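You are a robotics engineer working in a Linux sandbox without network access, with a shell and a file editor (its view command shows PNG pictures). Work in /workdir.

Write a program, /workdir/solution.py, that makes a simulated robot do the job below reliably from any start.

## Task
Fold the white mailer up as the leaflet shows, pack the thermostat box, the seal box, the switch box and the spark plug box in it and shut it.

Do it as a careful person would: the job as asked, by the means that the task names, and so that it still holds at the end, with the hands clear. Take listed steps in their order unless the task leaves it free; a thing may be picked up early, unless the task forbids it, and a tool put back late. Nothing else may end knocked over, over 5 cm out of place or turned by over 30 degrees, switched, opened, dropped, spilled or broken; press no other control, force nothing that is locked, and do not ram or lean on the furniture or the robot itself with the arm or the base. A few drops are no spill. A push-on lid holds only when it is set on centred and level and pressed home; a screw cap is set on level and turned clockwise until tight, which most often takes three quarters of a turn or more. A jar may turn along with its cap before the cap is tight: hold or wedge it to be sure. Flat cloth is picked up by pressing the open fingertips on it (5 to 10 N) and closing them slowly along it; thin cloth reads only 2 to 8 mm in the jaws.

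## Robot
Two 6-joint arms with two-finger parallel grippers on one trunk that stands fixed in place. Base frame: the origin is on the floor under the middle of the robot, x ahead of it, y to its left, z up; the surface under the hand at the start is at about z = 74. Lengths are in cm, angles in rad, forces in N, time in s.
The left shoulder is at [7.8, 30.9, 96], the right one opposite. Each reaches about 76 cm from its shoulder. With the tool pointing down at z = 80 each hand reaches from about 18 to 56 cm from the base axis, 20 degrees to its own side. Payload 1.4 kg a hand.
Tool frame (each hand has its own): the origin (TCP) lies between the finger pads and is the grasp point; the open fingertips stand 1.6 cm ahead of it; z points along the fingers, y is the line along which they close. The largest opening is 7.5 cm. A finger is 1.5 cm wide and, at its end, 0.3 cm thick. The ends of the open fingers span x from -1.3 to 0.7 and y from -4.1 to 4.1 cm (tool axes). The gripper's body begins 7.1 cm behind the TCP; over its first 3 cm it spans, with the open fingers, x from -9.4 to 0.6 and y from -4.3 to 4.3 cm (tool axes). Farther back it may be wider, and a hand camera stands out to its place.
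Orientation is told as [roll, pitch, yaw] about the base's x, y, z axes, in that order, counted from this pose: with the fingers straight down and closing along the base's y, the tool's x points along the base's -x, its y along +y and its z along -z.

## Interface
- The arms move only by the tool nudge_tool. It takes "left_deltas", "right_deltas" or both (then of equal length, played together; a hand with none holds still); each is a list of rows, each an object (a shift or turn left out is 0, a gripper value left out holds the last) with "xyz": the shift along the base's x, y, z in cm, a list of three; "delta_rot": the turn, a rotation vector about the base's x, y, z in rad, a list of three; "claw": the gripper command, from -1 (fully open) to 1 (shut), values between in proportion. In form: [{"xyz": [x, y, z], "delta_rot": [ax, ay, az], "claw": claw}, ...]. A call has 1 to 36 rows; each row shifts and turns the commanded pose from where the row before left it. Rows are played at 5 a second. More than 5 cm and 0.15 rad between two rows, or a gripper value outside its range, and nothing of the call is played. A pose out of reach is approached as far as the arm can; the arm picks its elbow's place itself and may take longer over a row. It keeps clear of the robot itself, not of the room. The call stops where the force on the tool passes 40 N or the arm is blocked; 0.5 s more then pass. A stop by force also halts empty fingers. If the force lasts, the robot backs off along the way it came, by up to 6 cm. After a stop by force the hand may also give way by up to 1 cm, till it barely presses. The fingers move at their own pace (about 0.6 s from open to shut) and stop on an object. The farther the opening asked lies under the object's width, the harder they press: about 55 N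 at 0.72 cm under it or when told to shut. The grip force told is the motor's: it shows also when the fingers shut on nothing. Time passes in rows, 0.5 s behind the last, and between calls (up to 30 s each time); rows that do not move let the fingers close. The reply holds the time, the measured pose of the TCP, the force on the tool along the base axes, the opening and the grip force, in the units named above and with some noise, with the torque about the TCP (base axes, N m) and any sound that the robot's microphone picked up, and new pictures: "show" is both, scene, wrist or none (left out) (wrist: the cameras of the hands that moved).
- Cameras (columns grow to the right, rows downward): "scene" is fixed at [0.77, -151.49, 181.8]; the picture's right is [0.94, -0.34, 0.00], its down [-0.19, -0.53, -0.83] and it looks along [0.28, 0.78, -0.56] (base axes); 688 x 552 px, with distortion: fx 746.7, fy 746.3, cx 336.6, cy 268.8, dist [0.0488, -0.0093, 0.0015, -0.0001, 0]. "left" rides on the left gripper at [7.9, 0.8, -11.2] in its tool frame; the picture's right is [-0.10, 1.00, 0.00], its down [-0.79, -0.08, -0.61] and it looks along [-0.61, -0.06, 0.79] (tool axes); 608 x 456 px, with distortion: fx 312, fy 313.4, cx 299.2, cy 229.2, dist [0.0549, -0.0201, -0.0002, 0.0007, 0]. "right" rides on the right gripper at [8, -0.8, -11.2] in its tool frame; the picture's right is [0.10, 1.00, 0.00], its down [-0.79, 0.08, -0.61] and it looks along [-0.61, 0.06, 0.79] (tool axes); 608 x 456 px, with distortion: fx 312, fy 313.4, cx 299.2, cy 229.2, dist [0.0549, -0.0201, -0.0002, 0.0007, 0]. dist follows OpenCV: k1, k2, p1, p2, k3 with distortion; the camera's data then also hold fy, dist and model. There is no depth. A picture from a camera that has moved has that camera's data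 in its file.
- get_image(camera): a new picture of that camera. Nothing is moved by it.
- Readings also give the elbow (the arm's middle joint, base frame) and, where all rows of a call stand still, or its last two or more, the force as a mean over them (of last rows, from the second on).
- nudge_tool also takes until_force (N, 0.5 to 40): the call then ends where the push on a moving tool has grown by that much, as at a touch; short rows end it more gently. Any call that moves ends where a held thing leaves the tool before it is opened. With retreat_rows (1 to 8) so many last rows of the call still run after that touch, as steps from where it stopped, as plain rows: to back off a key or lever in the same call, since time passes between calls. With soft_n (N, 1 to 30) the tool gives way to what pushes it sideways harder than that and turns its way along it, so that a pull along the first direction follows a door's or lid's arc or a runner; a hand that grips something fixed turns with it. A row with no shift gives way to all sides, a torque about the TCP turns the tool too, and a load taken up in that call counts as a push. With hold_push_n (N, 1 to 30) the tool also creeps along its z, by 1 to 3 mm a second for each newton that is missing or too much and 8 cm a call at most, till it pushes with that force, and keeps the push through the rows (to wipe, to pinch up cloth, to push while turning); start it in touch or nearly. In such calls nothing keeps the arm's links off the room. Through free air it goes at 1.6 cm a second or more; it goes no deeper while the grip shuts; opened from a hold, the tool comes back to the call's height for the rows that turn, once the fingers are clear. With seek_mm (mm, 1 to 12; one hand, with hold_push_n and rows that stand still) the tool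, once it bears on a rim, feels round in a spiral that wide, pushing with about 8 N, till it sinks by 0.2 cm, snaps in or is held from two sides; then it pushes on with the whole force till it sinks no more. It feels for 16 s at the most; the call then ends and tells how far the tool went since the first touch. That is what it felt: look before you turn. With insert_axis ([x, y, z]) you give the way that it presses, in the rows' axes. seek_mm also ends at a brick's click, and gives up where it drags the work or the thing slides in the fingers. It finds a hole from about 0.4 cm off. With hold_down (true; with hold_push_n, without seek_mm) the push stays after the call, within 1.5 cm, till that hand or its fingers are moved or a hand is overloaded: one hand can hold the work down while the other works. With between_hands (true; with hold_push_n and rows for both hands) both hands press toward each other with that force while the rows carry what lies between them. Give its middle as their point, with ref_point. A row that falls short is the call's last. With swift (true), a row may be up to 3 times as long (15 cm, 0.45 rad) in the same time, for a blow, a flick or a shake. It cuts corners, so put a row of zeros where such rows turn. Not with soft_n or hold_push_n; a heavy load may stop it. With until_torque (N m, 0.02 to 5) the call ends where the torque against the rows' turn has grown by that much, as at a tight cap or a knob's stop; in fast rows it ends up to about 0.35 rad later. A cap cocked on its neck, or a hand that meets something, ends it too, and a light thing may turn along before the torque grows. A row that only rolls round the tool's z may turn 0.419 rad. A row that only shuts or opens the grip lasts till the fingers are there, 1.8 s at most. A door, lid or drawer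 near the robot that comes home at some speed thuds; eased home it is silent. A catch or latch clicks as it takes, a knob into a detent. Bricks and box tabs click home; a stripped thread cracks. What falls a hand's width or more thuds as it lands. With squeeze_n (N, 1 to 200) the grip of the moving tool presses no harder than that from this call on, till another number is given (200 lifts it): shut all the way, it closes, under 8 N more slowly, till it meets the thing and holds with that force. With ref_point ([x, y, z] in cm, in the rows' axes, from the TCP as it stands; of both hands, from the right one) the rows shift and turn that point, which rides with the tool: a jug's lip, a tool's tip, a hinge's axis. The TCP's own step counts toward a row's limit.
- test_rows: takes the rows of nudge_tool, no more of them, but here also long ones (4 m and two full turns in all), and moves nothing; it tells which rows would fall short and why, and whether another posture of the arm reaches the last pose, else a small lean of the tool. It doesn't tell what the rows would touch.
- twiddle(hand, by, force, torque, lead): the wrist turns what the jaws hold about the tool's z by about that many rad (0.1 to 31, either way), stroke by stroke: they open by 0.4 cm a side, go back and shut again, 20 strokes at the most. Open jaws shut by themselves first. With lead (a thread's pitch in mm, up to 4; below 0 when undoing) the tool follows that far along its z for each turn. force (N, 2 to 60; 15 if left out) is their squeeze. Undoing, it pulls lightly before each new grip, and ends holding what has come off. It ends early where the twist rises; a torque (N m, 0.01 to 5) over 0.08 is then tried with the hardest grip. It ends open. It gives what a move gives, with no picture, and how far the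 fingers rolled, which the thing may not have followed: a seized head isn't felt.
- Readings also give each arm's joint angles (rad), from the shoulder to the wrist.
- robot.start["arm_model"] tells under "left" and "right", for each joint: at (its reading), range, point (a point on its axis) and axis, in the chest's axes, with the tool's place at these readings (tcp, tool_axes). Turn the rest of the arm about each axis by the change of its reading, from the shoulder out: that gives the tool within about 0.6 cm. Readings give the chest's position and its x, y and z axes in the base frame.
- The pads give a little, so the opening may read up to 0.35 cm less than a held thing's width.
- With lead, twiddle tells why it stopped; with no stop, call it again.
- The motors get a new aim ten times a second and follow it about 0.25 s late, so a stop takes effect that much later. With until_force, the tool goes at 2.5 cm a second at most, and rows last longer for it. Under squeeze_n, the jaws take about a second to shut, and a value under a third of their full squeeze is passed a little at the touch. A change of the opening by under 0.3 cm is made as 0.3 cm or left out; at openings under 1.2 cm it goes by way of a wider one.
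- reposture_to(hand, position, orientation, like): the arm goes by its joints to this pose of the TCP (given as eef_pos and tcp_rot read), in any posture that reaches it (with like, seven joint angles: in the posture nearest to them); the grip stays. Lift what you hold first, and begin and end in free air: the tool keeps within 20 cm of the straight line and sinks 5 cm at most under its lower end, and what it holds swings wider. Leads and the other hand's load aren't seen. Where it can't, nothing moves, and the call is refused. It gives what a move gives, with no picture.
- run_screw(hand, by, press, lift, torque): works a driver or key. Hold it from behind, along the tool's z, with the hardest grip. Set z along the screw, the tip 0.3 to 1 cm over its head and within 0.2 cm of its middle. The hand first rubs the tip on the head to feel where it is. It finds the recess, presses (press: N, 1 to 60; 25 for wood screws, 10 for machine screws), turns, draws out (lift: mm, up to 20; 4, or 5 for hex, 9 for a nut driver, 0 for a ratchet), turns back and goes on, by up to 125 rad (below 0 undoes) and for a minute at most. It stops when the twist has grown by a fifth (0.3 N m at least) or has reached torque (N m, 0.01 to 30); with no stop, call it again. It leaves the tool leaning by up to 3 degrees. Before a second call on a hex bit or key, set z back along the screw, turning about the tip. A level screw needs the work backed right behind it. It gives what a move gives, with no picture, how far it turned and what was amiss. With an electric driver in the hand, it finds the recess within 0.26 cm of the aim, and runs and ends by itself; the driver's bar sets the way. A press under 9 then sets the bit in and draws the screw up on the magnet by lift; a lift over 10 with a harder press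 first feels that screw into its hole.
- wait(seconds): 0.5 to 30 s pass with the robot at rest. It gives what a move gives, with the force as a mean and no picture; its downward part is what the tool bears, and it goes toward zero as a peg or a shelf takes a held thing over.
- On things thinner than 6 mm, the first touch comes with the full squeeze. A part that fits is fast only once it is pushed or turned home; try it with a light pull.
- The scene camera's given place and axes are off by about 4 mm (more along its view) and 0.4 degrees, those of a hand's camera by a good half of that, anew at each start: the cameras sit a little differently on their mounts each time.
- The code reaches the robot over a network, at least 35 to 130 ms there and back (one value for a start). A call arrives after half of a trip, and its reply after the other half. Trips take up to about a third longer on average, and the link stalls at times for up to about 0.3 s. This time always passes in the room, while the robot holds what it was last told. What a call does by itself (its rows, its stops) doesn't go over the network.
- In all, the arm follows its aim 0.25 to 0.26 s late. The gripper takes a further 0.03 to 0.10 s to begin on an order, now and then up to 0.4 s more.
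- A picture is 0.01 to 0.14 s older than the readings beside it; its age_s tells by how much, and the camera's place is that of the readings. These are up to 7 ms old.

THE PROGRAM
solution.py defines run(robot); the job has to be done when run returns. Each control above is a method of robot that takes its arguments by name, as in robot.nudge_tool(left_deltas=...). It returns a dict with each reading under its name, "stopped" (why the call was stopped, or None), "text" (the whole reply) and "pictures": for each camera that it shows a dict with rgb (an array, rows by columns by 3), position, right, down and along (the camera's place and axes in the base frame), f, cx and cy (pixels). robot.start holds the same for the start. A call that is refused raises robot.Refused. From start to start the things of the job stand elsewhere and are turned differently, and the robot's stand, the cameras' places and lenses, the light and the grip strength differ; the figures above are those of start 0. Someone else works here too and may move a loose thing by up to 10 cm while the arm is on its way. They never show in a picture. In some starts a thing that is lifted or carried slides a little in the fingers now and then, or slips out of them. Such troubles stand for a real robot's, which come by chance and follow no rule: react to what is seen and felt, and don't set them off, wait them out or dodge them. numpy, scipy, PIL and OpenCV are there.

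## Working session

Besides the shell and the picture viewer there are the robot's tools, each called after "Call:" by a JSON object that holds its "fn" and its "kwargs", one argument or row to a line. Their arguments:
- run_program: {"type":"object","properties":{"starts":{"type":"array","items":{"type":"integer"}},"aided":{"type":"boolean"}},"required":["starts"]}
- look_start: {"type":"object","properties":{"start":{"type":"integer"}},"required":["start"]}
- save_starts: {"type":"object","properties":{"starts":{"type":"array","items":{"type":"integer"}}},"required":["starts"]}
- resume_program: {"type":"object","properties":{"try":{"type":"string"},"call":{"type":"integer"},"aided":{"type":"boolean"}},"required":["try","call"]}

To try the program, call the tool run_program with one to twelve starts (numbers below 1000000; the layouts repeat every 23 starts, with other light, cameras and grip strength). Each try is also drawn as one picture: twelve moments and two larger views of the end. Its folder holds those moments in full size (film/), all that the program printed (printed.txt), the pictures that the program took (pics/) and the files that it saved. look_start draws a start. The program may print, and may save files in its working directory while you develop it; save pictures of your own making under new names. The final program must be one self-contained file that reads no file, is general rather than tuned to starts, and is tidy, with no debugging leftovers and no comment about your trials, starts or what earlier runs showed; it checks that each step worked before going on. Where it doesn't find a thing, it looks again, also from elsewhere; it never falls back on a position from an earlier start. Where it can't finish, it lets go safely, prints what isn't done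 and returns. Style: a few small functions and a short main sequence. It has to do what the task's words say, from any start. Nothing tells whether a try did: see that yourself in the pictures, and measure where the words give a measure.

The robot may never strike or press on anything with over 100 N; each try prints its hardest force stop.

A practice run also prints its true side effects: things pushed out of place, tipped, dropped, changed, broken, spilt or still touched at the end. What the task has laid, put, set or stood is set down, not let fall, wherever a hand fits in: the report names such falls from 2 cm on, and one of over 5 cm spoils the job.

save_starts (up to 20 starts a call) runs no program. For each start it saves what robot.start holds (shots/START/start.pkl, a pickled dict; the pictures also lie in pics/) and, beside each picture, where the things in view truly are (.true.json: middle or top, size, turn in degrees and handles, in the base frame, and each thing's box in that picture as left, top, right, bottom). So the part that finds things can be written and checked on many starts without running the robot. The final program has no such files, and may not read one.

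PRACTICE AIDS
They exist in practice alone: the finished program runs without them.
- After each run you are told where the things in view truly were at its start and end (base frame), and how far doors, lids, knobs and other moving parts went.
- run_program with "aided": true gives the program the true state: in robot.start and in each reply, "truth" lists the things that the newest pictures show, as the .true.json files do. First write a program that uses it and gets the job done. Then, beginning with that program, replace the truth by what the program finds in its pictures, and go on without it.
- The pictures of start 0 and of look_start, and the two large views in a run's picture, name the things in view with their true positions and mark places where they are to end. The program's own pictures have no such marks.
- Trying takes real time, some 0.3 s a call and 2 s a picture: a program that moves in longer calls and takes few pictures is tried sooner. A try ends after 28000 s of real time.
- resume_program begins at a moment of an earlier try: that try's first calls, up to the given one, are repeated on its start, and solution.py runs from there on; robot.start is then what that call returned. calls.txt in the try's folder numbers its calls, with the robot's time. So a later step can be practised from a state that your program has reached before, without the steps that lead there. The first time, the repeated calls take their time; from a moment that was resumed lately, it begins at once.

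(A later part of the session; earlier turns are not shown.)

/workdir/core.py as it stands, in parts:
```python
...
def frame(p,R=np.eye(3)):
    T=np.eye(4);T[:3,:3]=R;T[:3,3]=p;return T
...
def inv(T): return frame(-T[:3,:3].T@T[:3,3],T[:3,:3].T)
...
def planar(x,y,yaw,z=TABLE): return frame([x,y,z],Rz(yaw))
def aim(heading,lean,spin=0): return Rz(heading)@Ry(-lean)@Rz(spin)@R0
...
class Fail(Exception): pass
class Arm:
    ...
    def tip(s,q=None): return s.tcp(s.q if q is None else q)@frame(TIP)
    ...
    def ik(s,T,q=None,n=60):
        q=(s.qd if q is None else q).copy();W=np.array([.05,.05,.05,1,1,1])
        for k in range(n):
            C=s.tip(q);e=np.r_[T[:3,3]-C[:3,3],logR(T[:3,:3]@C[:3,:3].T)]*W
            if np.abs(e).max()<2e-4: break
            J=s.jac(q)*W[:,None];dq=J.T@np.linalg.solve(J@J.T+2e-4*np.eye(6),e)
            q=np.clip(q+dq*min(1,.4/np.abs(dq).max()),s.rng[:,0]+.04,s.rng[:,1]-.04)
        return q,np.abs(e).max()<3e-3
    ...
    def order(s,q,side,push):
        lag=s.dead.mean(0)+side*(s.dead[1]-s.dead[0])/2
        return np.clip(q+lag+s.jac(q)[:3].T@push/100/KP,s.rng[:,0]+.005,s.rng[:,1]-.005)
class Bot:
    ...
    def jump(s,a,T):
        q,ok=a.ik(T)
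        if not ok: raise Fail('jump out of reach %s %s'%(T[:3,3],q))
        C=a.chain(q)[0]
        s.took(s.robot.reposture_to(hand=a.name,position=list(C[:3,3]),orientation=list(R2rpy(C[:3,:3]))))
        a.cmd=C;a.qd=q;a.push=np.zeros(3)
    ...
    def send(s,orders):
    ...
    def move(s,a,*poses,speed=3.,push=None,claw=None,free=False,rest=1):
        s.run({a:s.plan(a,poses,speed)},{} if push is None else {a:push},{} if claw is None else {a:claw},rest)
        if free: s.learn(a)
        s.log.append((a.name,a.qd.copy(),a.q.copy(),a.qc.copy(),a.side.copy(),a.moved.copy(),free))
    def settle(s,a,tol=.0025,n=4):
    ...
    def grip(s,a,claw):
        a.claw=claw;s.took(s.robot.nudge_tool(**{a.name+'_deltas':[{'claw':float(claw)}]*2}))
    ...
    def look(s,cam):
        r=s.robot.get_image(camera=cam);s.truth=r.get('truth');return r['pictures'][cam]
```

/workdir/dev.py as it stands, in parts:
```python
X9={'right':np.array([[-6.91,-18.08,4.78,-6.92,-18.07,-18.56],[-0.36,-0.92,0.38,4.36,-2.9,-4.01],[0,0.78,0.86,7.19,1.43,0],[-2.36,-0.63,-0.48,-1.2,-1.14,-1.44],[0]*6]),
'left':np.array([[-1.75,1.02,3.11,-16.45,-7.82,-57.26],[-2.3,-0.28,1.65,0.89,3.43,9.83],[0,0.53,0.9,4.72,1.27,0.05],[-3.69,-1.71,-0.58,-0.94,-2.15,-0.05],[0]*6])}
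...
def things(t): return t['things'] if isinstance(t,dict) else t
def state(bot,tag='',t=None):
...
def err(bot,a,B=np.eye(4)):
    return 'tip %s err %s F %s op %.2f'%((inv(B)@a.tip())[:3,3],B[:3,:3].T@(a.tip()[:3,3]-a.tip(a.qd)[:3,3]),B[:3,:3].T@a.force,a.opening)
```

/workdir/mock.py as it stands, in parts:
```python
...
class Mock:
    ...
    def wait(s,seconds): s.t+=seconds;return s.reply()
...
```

Call:
{"fn": "run_program", "kwargs": {
  "starts": [9],
  "aided": true
}}

```text
start 9: the program ran to its end; ended at 86 s after 32 calls; force stops 0; side effects: parcel is still touched; picture: runs/015_start9/film.png
truly, at the start (base frame, cm): white mailer middle [39.4, -4.5, 74.1], turned -91.0 degrees; thermostat box middle [35.1, 28.5, 75.3], turned 165.0 degrees; white mailer inside top [39.8, -4.5, 74.3], turned -91.0 degrees; seal box middle [52.8, 32.2, 74.9], turned -61.0 degrees; switch box middle [40.7, -30.8, 75.3], turned 60.0 degrees; spark plug box middle [45.7, -41.7, 75.1], turned 151.0 degrees; white mailer right front ear middle [31.3, -15.0, 74.1], turned to -0.0 degrees (shut 90.0, open 0.0); white mailer front wall middle [31.4, -4.3, 74.1], turned to 0.0 degrees (shut 90.0, open 0.0); white mailer right outer wall middle [39.2, -16.2, 74.1], turned to -0.0 degrees (shut 90.0, open 0.0); white mailer right wall top middle [39.1, -19.4, 74.1], turned to -0.0 degrees (shut 90.0, open 0.0); white mailer right inner wall middle [39.0, -22.6, 74.1], turned to -0.0 degrees (shut 90.0, open 0.0); white mailer right back ear middle [47.1, -15.4, 74.1], turned to 0.0 degrees (shut 90.0, open 0.0); white mailer back wall middle [47.5, -4.7, 74.1], turned to -0.0 degrees (shut 90.0, open 0.0); white mailer left front ear middle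 [31.8, 6.5, 74.1], turned to -0.0 degrees (shut 90.0, open 0.0); white mailer left outer wall middle [39.7, 7.3, 74.1], turned to -0.0 degrees (shut 90.0, open 0.0); white mailer left wall top middle [39.8, 10.5, 74.1], turned to -0.0 degrees (shut 90.0, open 0.0)
truly, at the end (base frame, cm): white mailer middle [39.9, -4.5, 74.1], turned -89.0 degrees; thermostat box middle [35.1, 28.5, 75.3], turned 165.0 degrees; white mailer inside top [40.3, -4.5, 74.3], turned -89.0 degrees; seal box middle [52.8, 32.2, 74.9], turned -61.0 degrees; switch box middle [40.7, -30.8, 75.3], turned 60.0 degrees; spark plug box middle [45.7, -41.7, 75.1], turned 151.0 degrees; white mailer left outer wall middle [39.7, 7.2, 74.2], turned to 0.0 degrees (shut 90.0, open 0.0); white mailer left wall top middle [39.7, 10.4, 74.2], turned to -0.0 degrees (shut 90.0, open 0.0); white mailer left back ear middle [47.6, 6.3, 74.2], turned to 0.0 degrees (shut 90.0, open 0.0); white mailer left front ear middle [31.8, 6.1, 74.2], turned to 0.0 degrees (shut 90.0, open 0.0); white mailer right front ear middle [32.1, -15.4, 74.2], turned to 0.0 degrees (shut 90.0, open 0.0); white mailer front wall middle [31.8, -4.6, 74.2], turned to 0.1 degrees (shut 90.0, open 0.0); white mailer back wall middle [47.9, -4.4, 74.1], turned to 0.0 degrees (shut 90.0, open 0.0); white mailer left inner wall middle [39.6, 13.6, 74.2], turned to -0.0 degrees (shut 90.0, open 0.0); white mailer right outer wall middle [40.0, -16.3, 74.2], turned to 0.0 degrees (shut 90.0, open 0.0); white mailer left lid wing middle [55.7, 5.5, 74.2], turned to 0.0 degrees (shut 90.0, open 0.0)
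truly, parts that move: white mailer right front ear turns from 90 (shut) to 0 (open) degrees: -0 at the start, -0 to -0 on the way, 0 at the end; white mailer front wall turns from 90 (shut) to 0 (open) degrees: 0 at the start, 0 to 0.2 on the way, 0.1 at the end; white mailer right outer wall turns from 90 (shut) to 0 (open) degrees: -0 at the start, -0 to -0 on the way, 0 at the end; white mailer right wall top turns from 90 (shut) to 0 (open) degrees: -0 at the start, -0 to -0 on the way, 0 at the end; white mailer right inner wall turns from 90 (shut) to 0 (open) degrees: -0 at the start, -0 to -0 on the way, -0 at the end; white mailer right back ear turns from 90 (shut) to 0 (open) degrees: 0 at the start, 0 to 0 on the way, 0 at the end; white mailer back wall turns from 90 (shut) to 0 (open) degrees: -0 at the start, -0 to -0 on the way, 0 at the end; white mailer left front ear turns from 90 (shut) to 0 (open) degrees: -0 at the start, -0 to -0 on the way, 0 at the end
tip [-6.21  0.7   0.07] err [-0.21 -0.3  -0.23] F [-0.98 -1.02 15.  ] op 0.00
tip [  6.08 -11.95   0.23] err [ 0.09 -0.16  0.01] F [1.19 0.72 5.4 ] op 0.00
tip [  6.11 -11.98   0.18] err [ 0.11 -0.18  0.08] F [ 0.41 -0.29  6.2 ] op 0.00
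tip [  6.15 -11.54   0.18] err [ 0.29 -0.26  0.01] F [ 1.29 -4.88  3.5 ] op 0.00
tip [  6.21 -11.32   0.18] err [ 0.21 -0.09  0.  ] F [ 0.71 -6.49  3.5 ] op 0.00
ready          t=24 [39.5, -4.5, 74.1] yaw -91.0 tilt 0 
3 tip [  6.27 -10.97   0.31] err [ 0.27  0.01 -0.16] F [ 0.56 -3.39 -1.4 ] op 0.00
lift           t=25 [39.7, -4.5, 74.1] yaw -90.0 tilt 0 
6 tip [ 5.71 -8.98  1.03] err [-0.34  2.06  0.26] F [ 0.  -0.2 -1.2] op 0.00
lift           t=26 [39.8, -4.5, 74.1] yaw -89.0 tilt 0 
10 tip [ 5.61 -8.66  1.38] err [-0.39  2.25  0.19] F [-0.08 -1.2  -1.8 ] op 0.00
lift           t=27 [39.8, -4.5, 74.1] yaw -89.0 tilt 0 
20 tip [ 5.46 -8.25  2.44] err [-0.51  2.35  0.26] F [-1.39 -0.42 -1.9 ] op 0.00
lift           t=29 [39.8, -4.5, 74.1] yaw -89.0 tilt 0 
30 tip [ 6.28 -8.82  2.68] err [ 0.27  0.89 -0.18] F [ 1.56 -3.27  1.  ] op 0.00
lift           t=30 [39.8, -4.5, 74.1] yaw -89.0 tilt 0 
45 tip [ 6.23 -7.75  3.38] err [ 0.22  0.79 -0.19] F [ 1.45 -2.68  0.2 ] op 0.00
lift           t=32 [39.8, -4.5, 74.1] yaw -89.0 tilt 0 
60 tip [ 6.24 -6.74  4.18] err [ 0.24  0.81 -0.15] F [ 1.07 -4.18  1.5 ] op 0.00
lift           t=34 [39.8, -4.5, 74.1] yaw -89.0 tilt 0 
75 tip [ 6.25 -5.57  4.59] err [ 0.24  0.82 -0.22] F [ 1.07 -4.28 -0.1 ] op 0.00
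lift           t=36 [39.8, -4.5, 74.1] yaw -89.0 tilt 0 
90 tip [ 6.27 -4.37  4.78] err [ 0.27  0.78 -0.2 ] F [ 0.87 -3.99  0.7 ] op 0.00
lift           t=37 [39.8, -4.5, 74.1] yaw -89.0 tilt 0 
up             t=37 [39.8, -4.5, 74.1] yaw -89.0 tilt 0 
rel            t=40 [39.8, -4.5, 74.1] yaw -89.0 tilt 0 
wait           t=42 [39.8, -4.5, 74.1] yaw -89.0 tilt 0 
wait           t=45 [39.8, -4.5, 74.1] yaw -89.0 tilt 0 
wait           t=56 [39.8, -4.5, 74.1] yaw -89.0 tilt 0 
wait           t=86 [39.9, -4.5, 74.1] yaw -89.0 tilt 0 
end            t=86 [39.9, -4.5, 74.1] yaw -89.0 tilt 0
```

```bash
cd /workdir && cat > e4.py <<'EOF'
def run(robot):
    bot=Bot(robot);L,R=bot.L,bot.R
    for a in (L,R): a.x=X9[a.name]
    B=planar(39.4,-4.5,-91)
    def P(x,y,z,h,l,s=0): return B@frame([x,y,z],aim(h,l,s))
    def V(*v): return B[:3,:3]@v
    off=frame([0,-3.75,0])
    def F(x,y,z,l): return P(x,y,z,0,l,90)@off
    def ft(): return 'pad %s'%(inv(B)@L.tip()@inv(off))[:3,3]
    try:
        bot.jump(R,P(4,2.7,8,180,20,-60));bot.grip(R,1)
        bot.move(R,P(4,2.7,2,180,20,-60),free=True)
        bot.move(R,P(4,2.7,.3,180,20,-60),speed=1.5)
        bot.move(R,P(4,2.7,.3,180,20,-60),push=[0,0,-12],rest=3);print(err(bot,R,B))
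        bot.jump(L,F(-22,2.7,8,20))
        for lean in (20,10,30):
            bot.move(L,F(-21.8,2.7,2,lean),free=True);bot.settle(L)
            bot.move(L,F(-21.8,2.7,.1,lean),speed=1.5,push=[0,0,-1]);print(ft(),err(bot,L,B))
            z=(inv(B)@L.tip()@inv(off))[2,3]
            bot.move(L,F(-20.9,2.7,z,lean),speed=1,push=V(2,0,-1));print(ft(),err(bot,L,B))
            bot.move(L,F(-20.9,2.7,z,lean),speed=1,push=V(4,0,-1));print(ft(),err(bot,L,B))
            bot.look('left');bot.look('scene');state(bot,'ready',bot.truth)
            for h in (.2,.4,.7,1,1.5,2.5):
                bot.move(L,F(-20.9,2.7,z+h,lean),speed=1.5,push=V(3,0,0));print(h,ft(),err(bot,L,B));state(bot,'lift')
            bot.look('scene');state(bot,'up',bot.truth)
            bot.move(L,F(-23,2.7,4,lean),speed=3,push=[0,0,0]);state(bot,'rel')
        for t in (1,10): bot.wait(t);state(bot,'wait')
    except (Fail,robot.Refused) as e: print('FAIL',e)
EOF
./mk e4.py && python3 mock.py 9 | grep -E "MOCK|FAIL|time"
```

```text
time 71.4 calls 37
```

Call:
{"fn": "run_program", "kwargs": {
  "starts": [9],
  "aided": true
}}

```text
start 9: the program ran to its end; ended at 84 s after 60 calls; force stops 0; side effects: parcel is still touched; picture: runs/016_start9/film.png
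truly, at the start (base frame, cm): white mailer middle [39.4, -4.5, 74.1], turned -91.0 degrees; thermostat box middle [35.1, 28.5, 75.3], turned 165.0 degrees; white mailer inside top [39.8, -4.5, 74.3], turned -91.0 degrees; seal box middle [52.8, 32.2, 74.9], turned -61.0 degrees; switch box middle [40.7, -30.8, 75.3], turned 60.0 degrees; spark plug box middle [45.7, -41.7, 75.1], turned 151.0 degrees; white mailer right front ear middle [31.3, -15.0, 74.1], turned to -0.0 degrees (shut 90.0, open 0.0); white mailer front wall middle [31.4, -4.3, 74.1], turned to 0.0 degrees (shut 90.0, open 0.0); white mailer right outer wall middle [39.2, -16.2, 74.1], turned to -0.0 degrees (shut 90.0, open 0.0); white mailer right wall top middle [39.1, -19.4, 74.1], turned to -0.0 degrees (shut 90.0, open 0.0); white mailer right inner wall middle [39.0, -22.6, 74.1], turned to -0.0 degrees (shut 90.0, open 0.0); white mailer right back ear middle [47.1, -15.4, 74.1], turned to 0.0 degrees (shut 90.0, open 0.0); white mailer back wall middle [47.5, -4.7, 74.1], turned to -0.0 degrees (shut 90.0, open 0.0); white mailer left front ear middle [31.8, 6.5, 74.1], turned to -0.0 degrees (shut 90.0, open 0.0); white mailer left outer wall middle [39.7, 7.3, 74.1], turned to -0.0 degrees (shut 90.0, open 0.0); white mailer left wall top middle [39.8, 10.5, 74.1], turned to -0.0 degrees (shut 90.0, open 0.0)
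truly, at the end (base frame, cm): white mailer middle [39.4, -4.5, 74.1], turned -91.0 degrees; thermostat box middle [35.1, 28.5, 75.3], turned 165.0 degrees; white mailer inside top [39.8, -4.5, 74.3], turned -91.0 degrees; seal box middle [52.8, 32.2, 74.9], turned -61.0 degrees; switch box middle [40.7, -30.8, 75.3], turned 60.0 degrees; spark plug box middle [45.7, -41.7, 75.1], turned 151.0 degrees; white mailer back wall middle [47.5, -4.7, 74.1], turned to 0.0 degrees (shut 90.0, open 0.0); white mailer right outer wall middle [39.2, -16.2, 74.2], turned to 0.0 degrees (shut 90.0, open 0.0); white mailer right back ear middle [47.1, -15.4, 74.2], turned to 0.0 degrees (shut 90.0, open 0.0); white mailer left inner wall middle [39.9, 13.7, 74.2], turned to 0.8 degrees (shut 90.0, open 0.0); white mailer left wall top middle [39.8, 10.5, 74.2], turned to 0.6 degrees (shut 90.0, open 0.0); white mailer right wall top middle [39.1, -19.5, 74.2], turned to -0.0 degrees (shut 90.0, open 0.0); white mailer left outer wall middle [39.7, 7.3, 74.2], turned to 0.0 degrees (shut 90.0, open 0.0); white mailer front wall middle [31.4, -4.3, 74.2], turned to -0.0 degrees (shut 90.0, open 0.0); white mailer right front ear middle [31.3, -15.0, 74.2], turned to 0.0 degrees (shut 90.0, open 0.0); white mailer left back ear middle [47.6, 6.1, 74.2], turned to 0.0 degrees (shut 90.0, open 0.0)
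truly, parts that move: white mailer right front ear turns from 90 (shut) to 0 (open) degrees: -0 at the start, -0 to -0 on the way, 0 at the end; white mailer front wall turns from 90 (shut) to 0 (open) degrees: 0 at the start, 0 to 0 on the way, -0 at the end; white mailer right outer wall turns from 90 (shut) to 0 (open) degrees: -0 at the start, -0 to -0 on the way, 0 at the end; white mailer right wall top turns from 90 (shut) to 0 (open) degrees: -0 at the start, -0 to -0 on the way, -0 at the end; white mailer right inner wall turns from 90 (shut) to 0 (open) degrees: -0 at the start, -0 to -0 on the way, -0 at the end; white mailer right back ear turns from 90 (shut) to 0 (open) degrees: 0 at the start, 0 to 0 on the way, 0 at the end; white mailer back wall turns from 90 (shut) to 0 (open) degrees: -0 at the start, -0 to -0 on the way, 0 at the end; white mailer left front ear turns from 90 (shut) to 0 (open) degrees: -0 at the start, -0 to -0 on the way, -0 at the end

0.7 pad [-20.75   2.78   0.24] tip [-17.06   2.79   0.88] err [ 0.17  0.09 -0.18] F [-2.28 -1.04 -2.2 ] op 7.51
lift           t=44 [39.4, -4.5, 74.1] yaw -91.0 tilt 0 Lo=3 Lt=1
1 pad [-20.72   2.85   0.76] tip [-17.02   2.86   1.4 ] err [0.19 0.16 0.05] F [-3.4   0.04 -2.  ] op 7.51
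lift           t=45 [39.4, -4.5, 74.1] yaw -91.0 tilt 0 Li=2 Lo=4 Lt=2
1.5 pad [-20.63   2.88   1.25] tip [-16.94   2.88   1.91] err [0.26 0.18 0.05] F [-1.8  -0.03 -2.4 ] op 7.51
lift           t=46 [39.4, -4.5, 74.1] yaw -91.0 tilt 0 Li=3 Lo=5 Lt=3
2.5 pad [-20.5    2.86   2.07] tip [-16.82   2.87   2.75] err [ 0.39  0.16 -0.11] F [-1.68 -1.23 -2.1 ] op 7.51
lift           t=48 [39.4, -4.5, 74.1] yaw -91.0 tilt 0 Li=4 Lo=8 Lt=5
up             t=48 [39.4, -4.5, 74.1] yaw -91.0 tilt 0 Li=4 Lo=8 Lt=5
rel            t=50 [39.4, -4.5, 74.1] yaw -91.0 tilt 0 
pad [-21.96   2.52  -0.23] tip [-18.7    2.53   1.63] err [-0.2  -0.17 -0.38] F [-0.91  0.38  1.9 ] op 7.51
pad [-21.11   2.99  -0.25] tip [-17.85   3.02   1.61] err [ 0.08  0.24 -0.02] F [-2.63 -4.05  3.6 ] op 7.51
pad [-20.85   3.03  -0.24] tip [-17.6    3.04   1.63] err [0.1  0.33 0.01] F [-3.53 -3.96  2.7 ] op 7.51
ready          t=63 [39.4, -4.5, 74.1] yaw -91.0 tilt 0 
0.2 pad [-20.84   3.07  -0.2 ] tip [-17.59   3.08   1.66] err [ 0.06  0.37 -0.18] F [-3.78 -1.37 -1.2 ] op 7.51
lift           t=64 [39.4, -4.5, 74.1] yaw -91.0 tilt 0 
0.4 pad [-20.85   3.05   0.08] tip [-17.59   3.06   1.95] err [0.06 0.4  0.04] F [-2.91  0.75 -2.6 ] op 7.51
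lift           t=65 [39.4, -4.5, 74.1] yaw -91.0 tilt 0 Lo=2
0.7 pad [-20.84   3.07   0.63] tip [-17.59   3.08   2.49] err [0.06 0.38 0.15] F [-1.63  1.97 -2.  ] op 7.51
lift           t=66 [39.4, -4.5, 74.1] yaw -91.0 tilt 0 Li=1 Lo=3 Lt=2
1 pad [-20.77   3.06   0.97] tip [-17.51   3.06   2.84] err [0.14 0.36 0.2 ] F [-3.4   0.14 -1.9 ] op 7.51
lift           t=68 [39.4, -4.5, 74.1] yaw -91.0 tilt 0 Li=2 Lo=4 Lt=2
1.5 pad [-20.77   3.01   1.25] tip [-17.52   3.     3.12] err [ 0.14  0.3  -0.01] F [-2.31  0.36 -2.7 ] op 7.51
lift           t=69 [39.4, -4.5, 74.1] yaw -91.0 tilt 0 Li=2 Lo=5 Lt=3
2.5 pad [-19.6    2.96   2.69] tip [-16.43   2.93   4.69] err [1.23 0.23 0.56] F [ 0.79  0.31 -2.4 ] op 7.51
lift           t=70 [39.4, -4.5, 74.1] yaw -91.0 tilt 0 
up             t=70 [39.4, -4.5, 74.1] yaw -91.0 tilt 0 
rel            t=72 [39.4, -4.5, 74.1] yaw -91.0 tilt 0 
wait           t=74 [39.4, -4.5, 74.1] yaw -91.0 tilt 0 
wait           t=84 [39.4, -4.5, 74.1] yaw -91.0 tilt 0
```

```bash
cd /workdir && cat runs/016_start9/printed.txt | cut -c1-170 | head -40; ls runs/016_start9/pics
```

```text
tip [4.12 2.65 0.35] err [ 0.12 -0.05  0.05] F [-0.49 -0.71 15.7 ] op 0.00
pad [-21.98   2.62  -0.15] tip [-18.46   2.66   1.13] err [-0.08 -0.06 -0.25] F [-1.08 -1.12  1.5 ] op 7.51
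pad [-20.83   2.83  -0.31] tip [-17.31   2.83   0.99] err [ 0.05  0.18 -0.13] F [-2.65 -3.05  3.4 ] op 7.51
pad [-20.82   2.82  -0.3 ] tip [-17.3    2.83   0.99] err [ 0.07  0.13 -0.14] F [-5.03 -3.99  2.9 ] op 7.51
ready          t=23 [39.4, -4.5, 74.1] yaw -91.0 tilt 0 
0.2 pad [-20.81   2.94  -0.12] tip [-17.29   2.95   1.17] err [ 0.06  0.23 -0.13] F [-4.17 -1.77 -1.1 ] op 7.51
lift           t=24 [39.4, -4.5, 74.1] yaw -91.0 tilt 0 
0.4 pad [-20.84   2.83   0.15] tip [-17.32   2.84   1.44] err [0.07 0.19 0.  ] F [-2.82  1.25 -2.5 ] op 7.51
lift           t=25 [39.4, -4.5, 74.1] yaw -91.0 tilt 0 Lo=2
0.7 pad [-20.83   2.88   0.41] tip [-17.31   2.89   1.7 ] err [ 0.07  0.19 -0.13] F [-2.5   0.16 -2.8 ] op 7.51
lift           t=26 [39.4, -4.5, 74.1] yaw -91.0 tilt 0 Lo=2 Lt=1
1 pad [-20.77   2.78   0.61] tip [-17.25   2.79   1.9 ] err [ 0.13  0.08 -0.23] F [-2.4   0.16 -1.8 ] op 7.51
lift           t=27 [39.4, -4.5, 74.1] yaw -91.0 tilt 0 Li=1 Lo=3 Lt=2
1.5 pad [-20.74   2.91   1.27] tip [-17.22   2.91   2.56] err [ 0.16  0.21 -0.07] F [-1.79 -0.43 -1.7 ] op 7.51
lift           t=28 [39.4, -4.5, 74.1] yaw -91.0 tilt 0 Li=2 Lo=5 Lt=3
2.5 pad [-19.83   3.02   2.43] tip [-16.34   2.98   3.8 ] err [1.08 0.26 0.19] F [-0.61  0.39 -1.7 ] op 7.51
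lift           t=30 [39.4, -4.5, 74.1] yaw -91.0 tilt 0 
up             t=30 [39.4, -4.5, 74.1] yaw -91.0 tilt 0 
rel            t=32 [39.4, -4.5, 74.1] yaw -91.0 tilt 0 
pad [-21.93   2.64  -0.29] tip [-18.24   2.64   0.35] err [-0.13 -0.05 -0.43] F [-0.1 -0.2  1. ] op 7.51
pad [-21.13   2.79  -0.37] tip [-17.44   2.8    0.25] err [-0.22  0.12 -0.08] F [-3.56 -2.56  3.5 ] op 7.51
pad [-20.75   2.8   -0.34] tip [-17.06   2.81   0.3 ] err [ 0.2   0.12 -0.05] F [-4.32 -4.58  2.4 ] op 7.51
ready          t=41 [39.4, -4.5, 74.1] yaw -91.0 tilt 0 
0.2 pad [-20.77   2.78  -0.32] tip [-17.07   2.79   0.32] err [ 0.06  0.12 -0.22] F [-4.15 -2.87 -0.9 ] op 7.51
lift           t=42 [39.4, -4.5, 74.1] yaw -91.0 tilt 0 
0.4 pad [-20.76   2.8   -0.11] tip [-17.07   2.81   0.53] err [ 0.15  0.14 -0.11] F [-2.1   0.16 -2.4 ] op 7.51
lift           t=43 [39.4, -4.5, 74.1] yaw -91.0 tilt 0 Lo=1
0.7 pad [-20.75   2.78   0.24] tip [-17.06   2.79   0.88] err [ 0.17  0.09 -0.18] F [-2.28 -1.04 -2.2 ] op 7.51
lift           t=44 [39.4, -4.5, 74.1] yaw -91.0 tilt 0 Lo=3 Lt=1
1 pad [-20.72   2.85   0.76] tip [-17.02   2.86   1.4 ] err [0.19 0.16 0.05] F [-3.4   0.04 -2.  ] op 7.51
lift           t=45 [39.4, -4.5, 74.1] yaw -91.0 tilt 0 Li=2 Lo=4 Lt=2
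1.5 pad [-20.63   2.88   1.25] tip [-16.94   2.88   1.91] err [0.26 0.18 0.05] F [-1.8  -0.03 -2.4 ] op 7.51
lift           t=46 [39.4, -4.5, 74.1] yaw -91.0 tilt 0 Li=3 Lo=5 Lt=3
2.5 pad [-20.5    2.86   2.07] tip [-16.82   2.87   2.75] err [ 0.39  0.16 -0.11] F [-1.68 -1.23 -2.1 ] op 7.51
lift           t=48 [39.4, -4.5, 74.1] yaw -91.0 tilt 0 Li=4 Lo=8 Lt=5
up             t=48 [39.4, -4.5, 74.1] yaw -91.0 tilt 0 Li=4 Lo=8 Lt=5
rel            t=50 [39.4, -4.5, 74.1] yaw -91.0 tilt 0 
pad [-21.96   2.52  -0.23] tip [-18.7    2.53   1.63] err [-0.2  -0.17 -0.38] F [-0.91  0.38  1.9 ] op 7.51
pad [-21.11   2.99  -0.25] tip [-17.85   3.02   1.61] err [ 0.08  0.24 -0.02] F [-2.63 -4.05  3.6 ] op 7.51
pad [-20.85   3.03  -0.24] tip [-17.6    3.04   1.63] err [0.1  0.33 0.01] F [-3.53 -3.96  2.7 ] op 7.51
000_left.json
000_left.png
000_right.json
000_right.png
000_scene.json
000_scene.png
018_left.json
018_left.png
019_scene.json
019_scene.png
027_scene.json
027_scene.png
037_left.json
037_left.png
038_scene.json
038_scene.png
046_scene.json
046_scene.png
058_left.json
058_left.png
059_scene.json
059_scene.png
067_scene.json
067_scene.png
```

```bash
cd /workdir && cat >> core.py <<'EOF'
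def track(bot,a,poses,pushes,rest=1):
    """one row per pose, each with its own push"""
    q=a.qd;Q=[q]
    for T in poses:
        q,ok=a.ik(T,q)
        if not ok: raise Fail('%s out of reach %s %s'%(a.name,T[:3,3],q))
        Q.append(q)
    n=len(poses);O=[];side=a.side.copy()
    for k in range(1,n+1):
        side=np.clip(side+np.clip((Q[min(k+1,n)]-Q[k-1])/.0015,-1,1),-1,1)
        O.append(a.order(Q[k],side,np.array(pushes[k-1],float)))
    O+=[O[-1]]*rest
    a.qd=Q[-1];a.side=side;a.push=np.array(pushes[-1],float);a.qc=O[-1]
    return bot.send({a:O})
EOF
cat > e5.py <<'EOF'
def run(robot):
    bot=Bot(robot);L,R=bot.L,bot.R
    for a in (L,R): a.x=X9[a.name]
    B=planar(39.4,-4.5,-91)
    def P(x,y,z,h,l,s=0): return B@frame([x,y,z],aim(h,l,s))
    def V(*v): return B[:3,:3]@v
    off=frame([0,-3.75,0])
    def F(x,y,z,l): return P(x,y,z,0,l,90)@off
    def ft(): return 'pad %s'%(inv(B)@L.tip()@inv(off))[:3,3]
    try:
        bot.jump(R,P(6,2.7,8,180,30,-60));bot.grip(R,1)
        bot.move(R,P(6,2.7,2,180,30,-60),free=True)
        bot.move(R,P(6,2.7,.3,180,30,-60),speed=1.5)
        bot.move(R,P(6,2.7,.3,180,30,-60),push=[0,0,-15],rest=3);print(err(bot,R,B))
        bot.jump(L,F(-22,2.7,8,20))
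        lean=15
        bot.move(L,F(-21.8,2.7,2,lean),free=True);bot.settle(L)
        bot.move(L,F(-21.8,2.7,.1,lean),speed=1.5,push=[0,0,-1]);print(ft(),err(bot,L,B))
        z=(inv(B)@L.tip()@inv(off))[2,3]
        bot.move(L,F(-20.9,2.7,z,lean),speed=1,push=V(2,0,-1));print(ft(),err(bot,L,B))
        bot.move(L,F(-20.9,2.7,z,lean),speed=1,push=V(6,0,-1));print(ft(),err(bot,L,B))
        bot.look('scene');state(bot,'ready',bot.truth)
        th0=0
        for th in (10,20,30,40,50,60):
            ths=np.arange(th0+2.5,th+.1,2.5)*D;th0=th
            r=lambda t:12.05*(1-.15*t*t)
            track(bot,L,[F(-8.83-r(t)*np.cos(t),2.7,z+r(t)*np.sin(t),lean) for t in ths],[V(5*np.cos(t),0,-5*np.sin(t)+.5) for t in ths],rest=0)
            print(th,ft(),err(bot,L,B));state(bot,'lift')
        bot.look('scene');state(bot,'up',bot.truth)
        bot.move(L,F(-18,2.7,12,lean),speed=6,push=[0,0,0]);state(bot,'rel')
        bot.move(L,F(-24,2.7,12,lean),speed=6,push=[0,0,0]);state(bot,'rel')
        for t in (1,10,30): bot.wait(t);state(bot,'wait')
        bot.look('scene');state(bot,'up',bot.truth)
    except (Fail,robot.Refused) as e: print('FAIL',e)
EOF
./mk e5.py && python3 mock.py 9 | grep -E "MOCK|FAIL|time"
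```

```text
time 70.8 calls 16
```

Call:
{"fn": "run_program", "kwargs": {
  "starts": [9],
  "aided": true
}}

```text
start 9: the program ran to its end; ended at 78 s after 28 calls; force stops 0; side effects: parcel is still touched; picture: runs/017_start9/film.png
truly, at the start (base frame, cm): white mailer middle [39.4, -4.5, 74.1], turned -91.0 degrees; thermostat box middle [35.1, 28.5, 75.3], turned 165.0 degrees; white mailer inside top [39.8, -4.5, 74.3], turned -91.0 degrees; seal box middle [52.8, 32.2, 74.9], turned -61.0 degrees; switch box middle [40.7, -30.8, 75.3], turned 60.0 degrees; spark plug box middle [45.7, -41.7, 75.1], turned 151.0 degrees; white mailer right front ear middle [31.3, -15.0, 74.1], turned to -0.0 degrees (shut 90.0, open 0.0); white mailer front wall middle [31.4, -4.3, 74.1], turned to 0.0 degrees (shut 90.0, open 0.0); white mailer right outer wall middle [39.2, -16.2, 74.1], turned to -0.0 degrees (shut 90.0, open 0.0); white mailer right wall top middle [39.1, -19.4, 74.1], turned to -0.0 degrees (shut 90.0, open 0.0); white mailer right inner wall middle [39.0, -22.6, 74.1], turned to -0.0 degrees (shut 90.0, open 0.0); white mailer right back ear middle [47.1, -15.4, 74.1], turned to 0.0 degrees (shut 90.0, open 0.0); white mailer back wall middle [47.5, -4.7, 74.1], turned to -0.0 degrees (shut 90.0, open 0.0); white mailer left front ear middle [31.8, 6.5, 74.1], turned to -0.0 degrees (shut 90.0, open 0.0); white mailer left outer wall middle [39.7, 7.3, 74.1], turned to -0.0 degrees (shut 90.0, open 0.0); white mailer left wall top middle [39.8, 10.5, 74.1], turned to -0.0 degrees (shut 90.0, open 0.0)
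truly, at the end (base frame, cm): white mailer middle [39.4, -4.4, 74.1], turned -91.0 degrees; thermostat box middle [35.1, 28.5, 75.3], turned 165.0 degrees; white mailer inside top [39.8, -4.5, 74.3], turned -91.0 degrees; seal box middle [52.8, 32.2, 74.9], turned -61.0 degrees; switch box middle [40.7, -30.8, 75.3], turned 60.0 degrees; spark plug box middle [45.7, -41.7, 75.1], turned 151.0 degrees; white mailer right outer wall middle [39.2, -16.2, 74.1], turned to 0.0 degrees (shut 90.0, open 0.0); white mailer right back ear middle [47.1, -15.4, 74.1], turned to 0.0 degrees (shut 90.0, open 0.0); white mailer right wall top middle [39.1, -19.4, 74.2], turned to -0.0 degrees (shut 90.0, open 0.0); white mailer back wall middle [47.5, -4.6, 74.1], turned to 0.0 degrees (shut 90.0, open 0.0); white mailer right front ear middle [31.3, -15.0, 74.1], turned to 0.0 degrees (shut 90.0, open 0.0); white mailer right inner wall middle [39.0, -22.6, 74.2], turned to -0.0 degrees (shut 90.0, open 0.0); white mailer front wall middle [31.4, -4.2, 74.2], turned to -0.0 degrees (shut 90.0, open 0.0); white mailer right lid wing middle [55.2, -14.6, 74.1], turned to 0.0 degrees (shut 90.0, open 0.0); white mailer lid middle [55.4, -4.8, 74.2], turned to -0.0 degrees (shut 90.0, open 0.0); white mailer left inner wall middle [39.9, 13.7, 74.4], turned to 1.2 degrees (shut 90.0, open 0.0)
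truly, parts that move: white mailer right front ear turns from 90 (shut) to 0 (open) degrees: -0 at the start, -0 to -0 on the way, 0 at the end; white mailer front wall turns from 90 (shut) to 0 (open) degrees: 0 at the start, 0 to 0 on the way, -0 at the end; white mailer right outer wall turns from 90 (shut) to 0 (open) degrees: -0 at the start, -0 to -0 on the way, 0 at the end; white mailer right wall top turns from 90 (shut) to 0 (open) degrees: -0 at the start, -0 to -0 on the way, -0 at the end; white mailer right inner wall turns from 90 (shut) to 0 (open) degrees: -0 at the start, -0 to -0 on the way, -0 at the end; white mailer right back ear turns from 90 (shut) to 0 (open) degrees: 0 at the start, 0 to 0 on the way, 0 at the end; white mailer back wall turns from 90 (shut) to 0 (open) degrees: -0 at the start, -0 to -0 on the way, 0 at the end; white mailer left front ear turns from 90 (shut) to 0 (open) degrees: -0 at the start, -0 to -0 on the way, -0 at the end
tip [6.28 2.49 0.37] err [ 0.28 -0.21  0.07] F [ 0.42 -0.89 19.5 ] op 0.00
pad [-22.18   2.72  -0.08] tip [-18.55   2.72   0.85] err [-0.2  -0.06 -0.22] F [-1.07 -1.52  1.4 ] op 7.51
pad [-20.83   3.15  -0.07] tip [-17.2    3.16   0.89] err [0.11 0.5  0.03] F [-2.55 -2.64  2.6 ] op 7.51
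pad [-20.73   3.09  -0.26] tip [-17.1    3.09   0.71] err [ 0.2   0.39 -0.17] F [-6.14 -3.31  0.2 ] op 7.51
ready          t=23 [39.4, -4.5, 74.1] yaw -91.0 tilt 0 
10 pad [-18.11   3.27   2.24] tip [-14.58   3.21   3.49] err [2.47 0.52 0.66] F [ 0.12 -0.9  -2.7 ] op 7.51
lift           t=24 [39.4, -4.5, 74.1] yaw -91.0 tilt 0 Li=1 Lt=1
20 pad [-17.57   3.01   3.97] tip [-14.04   2.96   5.23] err [2.28 0.26 0.3 ] F [-0.79 -0.51 -1.8 ] op 7.51
lift           t=26 [39.4, -4.5, 74.1] yaw -91.0 tilt 0 Li=1 Lt=1
30 pad [-16.84   2.92   5.42] tip [-13.29   2.88   6.64] err [ 1.85  0.21 -0.05] F [ 0.19  0.4  -2.1 ] op 7.51
lift           t=27 [39.4, -4.5, 74.1] yaw -91.0 tilt 0 Li=1 Lt=1
40 pad [-15.74   3.07   6.76] tip [-12.18   3.04   7.92] err [ 1.59  0.34 -0.15] F [-0.2 -0.1 -1.6] op 7.51
lift           t=28 [39.4, -4.5, 74.1] yaw -91.0 tilt 0 Li=1 Lt=1
50 pad [-14.45   2.94   7.68] tip [-10.86   2.89   8.78] err [ 1.19  0.15 -0.42] F [-1.42 -4.33 -0.7 ] op 7.51
lift           t=30 [39.4, -4.5, 74.1] yaw -91.0 tilt 0 Li=1 Lt=1
60 pad [-13.11   2.8    7.9 ] tip [-9.5   2.78  8.94] err [ 0.74  0.08 -0.67] F [-2.42 -4.64 -0.5 ] op 7.51
lift           t=31 [39.4, -4.5, 74.1] yaw -91.0 tilt 0 Lt=1
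up             t=31 [39.4, -4.5, 74.1] yaw -91.0 tilt 0 Lt=1
rel            t=33 [39.4, -4.5, 74.1] yaw -91.0 tilt 0 Li=1 Lt=1
rel            t=35 [39.4, -4.5, 74.1] yaw -91.0 tilt 0 Li=1
wait           t=37 [39.4, -4.5, 74.1] yaw -91.0 tilt 0 Li=1
wait           t=47 [39.4, -4.5, 74.1] yaw -91.0 tilt 0 Li=1
wait           t=78 [39.4, -4.4, 74.1] yaw -91.0 tilt 0 Li=1
up             t=78 [39.4, -4.4, 74.1] yaw -91.0 tilt 0 Li=1
```

```bash
cd /workdir && cat >> dev.py <<'EOF'
def ang(bot,name):
    for x in things(bot.last['truth']):
        if x['name']=='white mailer '+name: return x['now']
def pose(bot):
    for x in things(bot.last['truth']):
        if x['name']=='white mailer': return planar(x['centre'][0],x['centre'][1],x['yaw'])
EOF
cat > e6.py <<'EOF'
def run(robot):
    bot=Bot(robot);L,R=bot.L,bot.R
    for a in (L,R): a.x=X9[a.name]
    B=planar(39.4,-4.5,-91)
    def P(x,y,z,h,l,s=0): return B@frame([x,y,z],aim(h,l,s))
    def V(*v): return B[:3,:3]@v
    off=frame([0,3.75,0])
    def F(x,y,z,l): return P(x,y,z,90,l,-90)@off
    def ft(): return 'pad %s F %s'%((inv(B)@L.tip()@inv(off))[:3,3],B[:3,:3].T@L.force)
    try:
        o=(180,40,0)
        bot.jump(R,P(1,1.2,8,*o))
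        bot.move(R,P(1,1.2,2,*o),free=True)
        bot.move(R,P(1,1.2,.3,*o),speed=1.5)
        bot.move(R,P(1,1.2,.3,*o),push=[0,0,-15],rest=3);print(err(bot,R,B))
        X=-6
        bot.jump(L,F(X,-12,8,15))
        for N,lean in ((3,15),(6,15),(1.5,15),(4,5)):
            bot.move(L,F(X,-11.7,2,lean),free=True);bot.settle(L)
            bot.move(L,F(X,-11.7,0,lean),speed=1.5,push=[0,0,-1]);print(ft())
            z=(inv(B)@L.tip()@inv(off))[2,3]
            bot.move(L,F(X,-10.8,z,lean),speed=1,push=V(0,2,-1));print(ft())
            bot.move(L,F(X,-10.8,z,lean),speed=1,push=V(0,N,-1));print(ft())
            bot.look('scene');state(bot,'ready',bot.truth)
            th0=0
            for th in (5,10,15,20,30,40,50,60,75,90):
                ths=np.arange(th0+2.5,th+.1,2.5)*D;th0=th
                r=5.7
                track(bot,L,[F(X,-5.15-r*np.cos(t),z+r*np.sin(t),lean) for t in ths],[V(0,N*np.cos(t),-N*np.sin(t)) for t in ths],rest=0)
                state(bot,'%d %s'%(th,ft()))
                a=ang(bot,'front wall') if 'truth' in bot.last else None
                if a is not None and a<th-12: break
            bot.move(L,F(X,-12,8,lean),speed=6,push=[0,0,0]);state(bot,'rel')
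            bot.look('scene');state(bot,'up',bot.truth)
            if a is not None and a>5: break
        for t in (1,10,30): bot.wait(t);state(bot,'wait')
    except (Fail,robot.Refused) as e: print('FAIL',e)
EOF
./mk e6.py && python3 mock.py 9 | grep -E "MOCK|FAIL|time"
```

```text
   MOCK ['run:115', 'run:209'] {'arms': (np.float64(0.3), 'f3+1', 'rail')}
   MOCK ['run:115', 'run:210'] {'arms': (0.0, 'f3+1', 'rail')}
   MOCK ['run:115', 'run:212'] {'arms': (0.0, 'f3+1', 'rail')}
   MOCK ['run:115', 'run:213'] {'arms': (0.0, 'f3+1', 'rail')}
   MOCK ['track:166', 'run:219'] {'arms': (np.float64(0.4), 'm5', 'm4')}
   MOCK ['track:166', 'run:219'] {'arms': (np.float64(0.3), 'm5', 'm4')}
   MOCK ['track:166', 'run:219'] {'arms': (np.float64(0.1), 'm5', 'm4')}
   MOCK ['track:166', 'run:219'] {'arms': (np.float64(-0.3), 'm5', 'm4')}
   MOCK ['track:166', 'run:219'] {'arms': (np.float64(-0.8), 'm5', 'm4')}
   MOCK ['track:166', 'run:219'] {'arms': (np.float64(-1.2), 'm5', 'm4')}
   MOCK ['run:115', 'run:223'] {'arms': (np.float64(0.4), 'm5', 'm4')}
   MOCK ['run:115', 'run:209'] {'arms': (np.float64(0.4), 'f3+1', 'rail')}
   MOCK ['run:115', 'run:210'] {'arms': (0.0, 'f3+1', 'rail')}
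   MOCK ['run:115', 'run:212'] {'arms': (0.0, 'f3+1', 'rail')}
   MOCK ['run:115', 'run:213'] {'arms': (0.0, 'f3+1', 'blk')}
   MOCK ['track:166', 'run:219'] {'arms': (np.float64(0.1), 'm5', 'm4')}
   MOCK ['track:166', 'run:219'] {'arms': (np.float64(0.0), 'm5', 'm4')}
   MOCK ['track:166', 'run:219'] {'arms': (np.float64(-0.1), 'm5', 'm4')}
   MOCK ['track:166', 'run:219'] {'arms': (np.float64(-0.4), 'm5', 'm4')}
   MOCK ['track:166', 'run:219'] {'arms': (np.float64(-0.8), 'm5', 'm4')}
   MOCK ['track:166', 'run:219'] {'arms': (np.float64(-1.2), 'm5', 'm4')}
   MOCK ['run:115', 'run:223'] {'arms': (np.float64(0.2), 'm5', 'm4')}
   MOCK ['run:115', 'run:209'] {'arms': (np.float64(0.4), 'f3+1', 'rail')}
   MOCK ['run:115', 'run:210'] {'arms': (0.0, 'f3+1', 'rail')}
   MOCK ['run:115', 'run:212'] {'arms': (0.0, 'f3+1', 'rail')}
   MOCK ['run:115', 'run:213'] {'arms': (0.0, 'f3+1', 'rail')}
   MOCK ['track:166', 'run:219'] {'arms': (np.float64(0.7), 'f3+1', 'blk')}
   MOCK ['track:166', 'run:219'] {'arms': (np.float64(0.5), 'm5', 'm4')}
   MOCK ['track:166', 'run:219'] {'arms': (np.float64(0.4), 'm5', 'm4')}
   MOCK ['track:166', 'run:219'] {'arms': (np.float64(0.2), 'm5', 'm4')}
   MOCK ['track:166', 'run:219'] {'arms': (np.float64(-0.3), 'm5', 'm4')}
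   MOCK ['track:166', 'run:219'] {'arms': (np.float64(-0.8), 'm5', 'm4')}
   MOCK ['track:166', 'run:219'] {'arms': (np.float64(-1.0), 'm5', 'm4')}
   MOCK ['run:115', 'run:223'] {'arms': (np.float64(0.5), 'm5', 'm4')}
   MOCK ['run:115', 'run:209'] {'arms': (np.float64(0.0), 'f3+1', 'rail')}
   MOCK ['run:115', 'run:210'] {'arms': (0.0, 'f3+1', 'rail')}
   MOCK ['run:115', 'run:212'] {'arms': (0.0, 'f4+1', 'rail')}
   MOCK ['run:115', 'run:213'] {'arms': (0.0, 'f3+1', 'rail')}
   MOCK ['track:166', 'run:219'] {'arms': (np.float64(0.4), 'f3+1', 'blk')}
   MOCK ['track:166', 'run:219'] {'arms': (np.float64(-1.1), 'm5', 'm4')}
   MOCK ['track:166', 'run:219'] {'arms': (np.float64(-1.1), 'm5', 'm4')}
   MOCK ['track:166', 'run:219'] {'arms': (np.float64(-1.2), 'm5', 'm4')}
   MOCK ['track:166', 'run:219'] {'arms': (np.float64(-1.2), 'm5', 'm4')}
   MOCK ['track:166', 'run:219'] {'arms': (np.float64(-1.5), 'm5', 'm4')}
   MOCK ['track:166', 'run:219'] {'arms': (np.float64(-1.7), 'm5', 'm4')}
   MOCK ['track:166', 'run:219'] {'arms': (np.float64(-1.3), 'm5', 'm4')}
   MOCK ['run:115', 'run:223'] {'arms': (np.float64(-0.2), 'm5', 'm4')}
time 143.8 calls 63
```

```bash
cd /workdir && sed -i 's/P(1,1.2,/P(6.5,1.2,/g; s/X=-6/X=-6.5/; s/push=\[0,0,-15\]/push=[0,0,-12]/' e6.py && ./mk e6.py && python3 mock.py 9 | grep -E "MOCK|FAIL|time" | sort | uniq | head
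```

```text
time 143.8 calls 63
```

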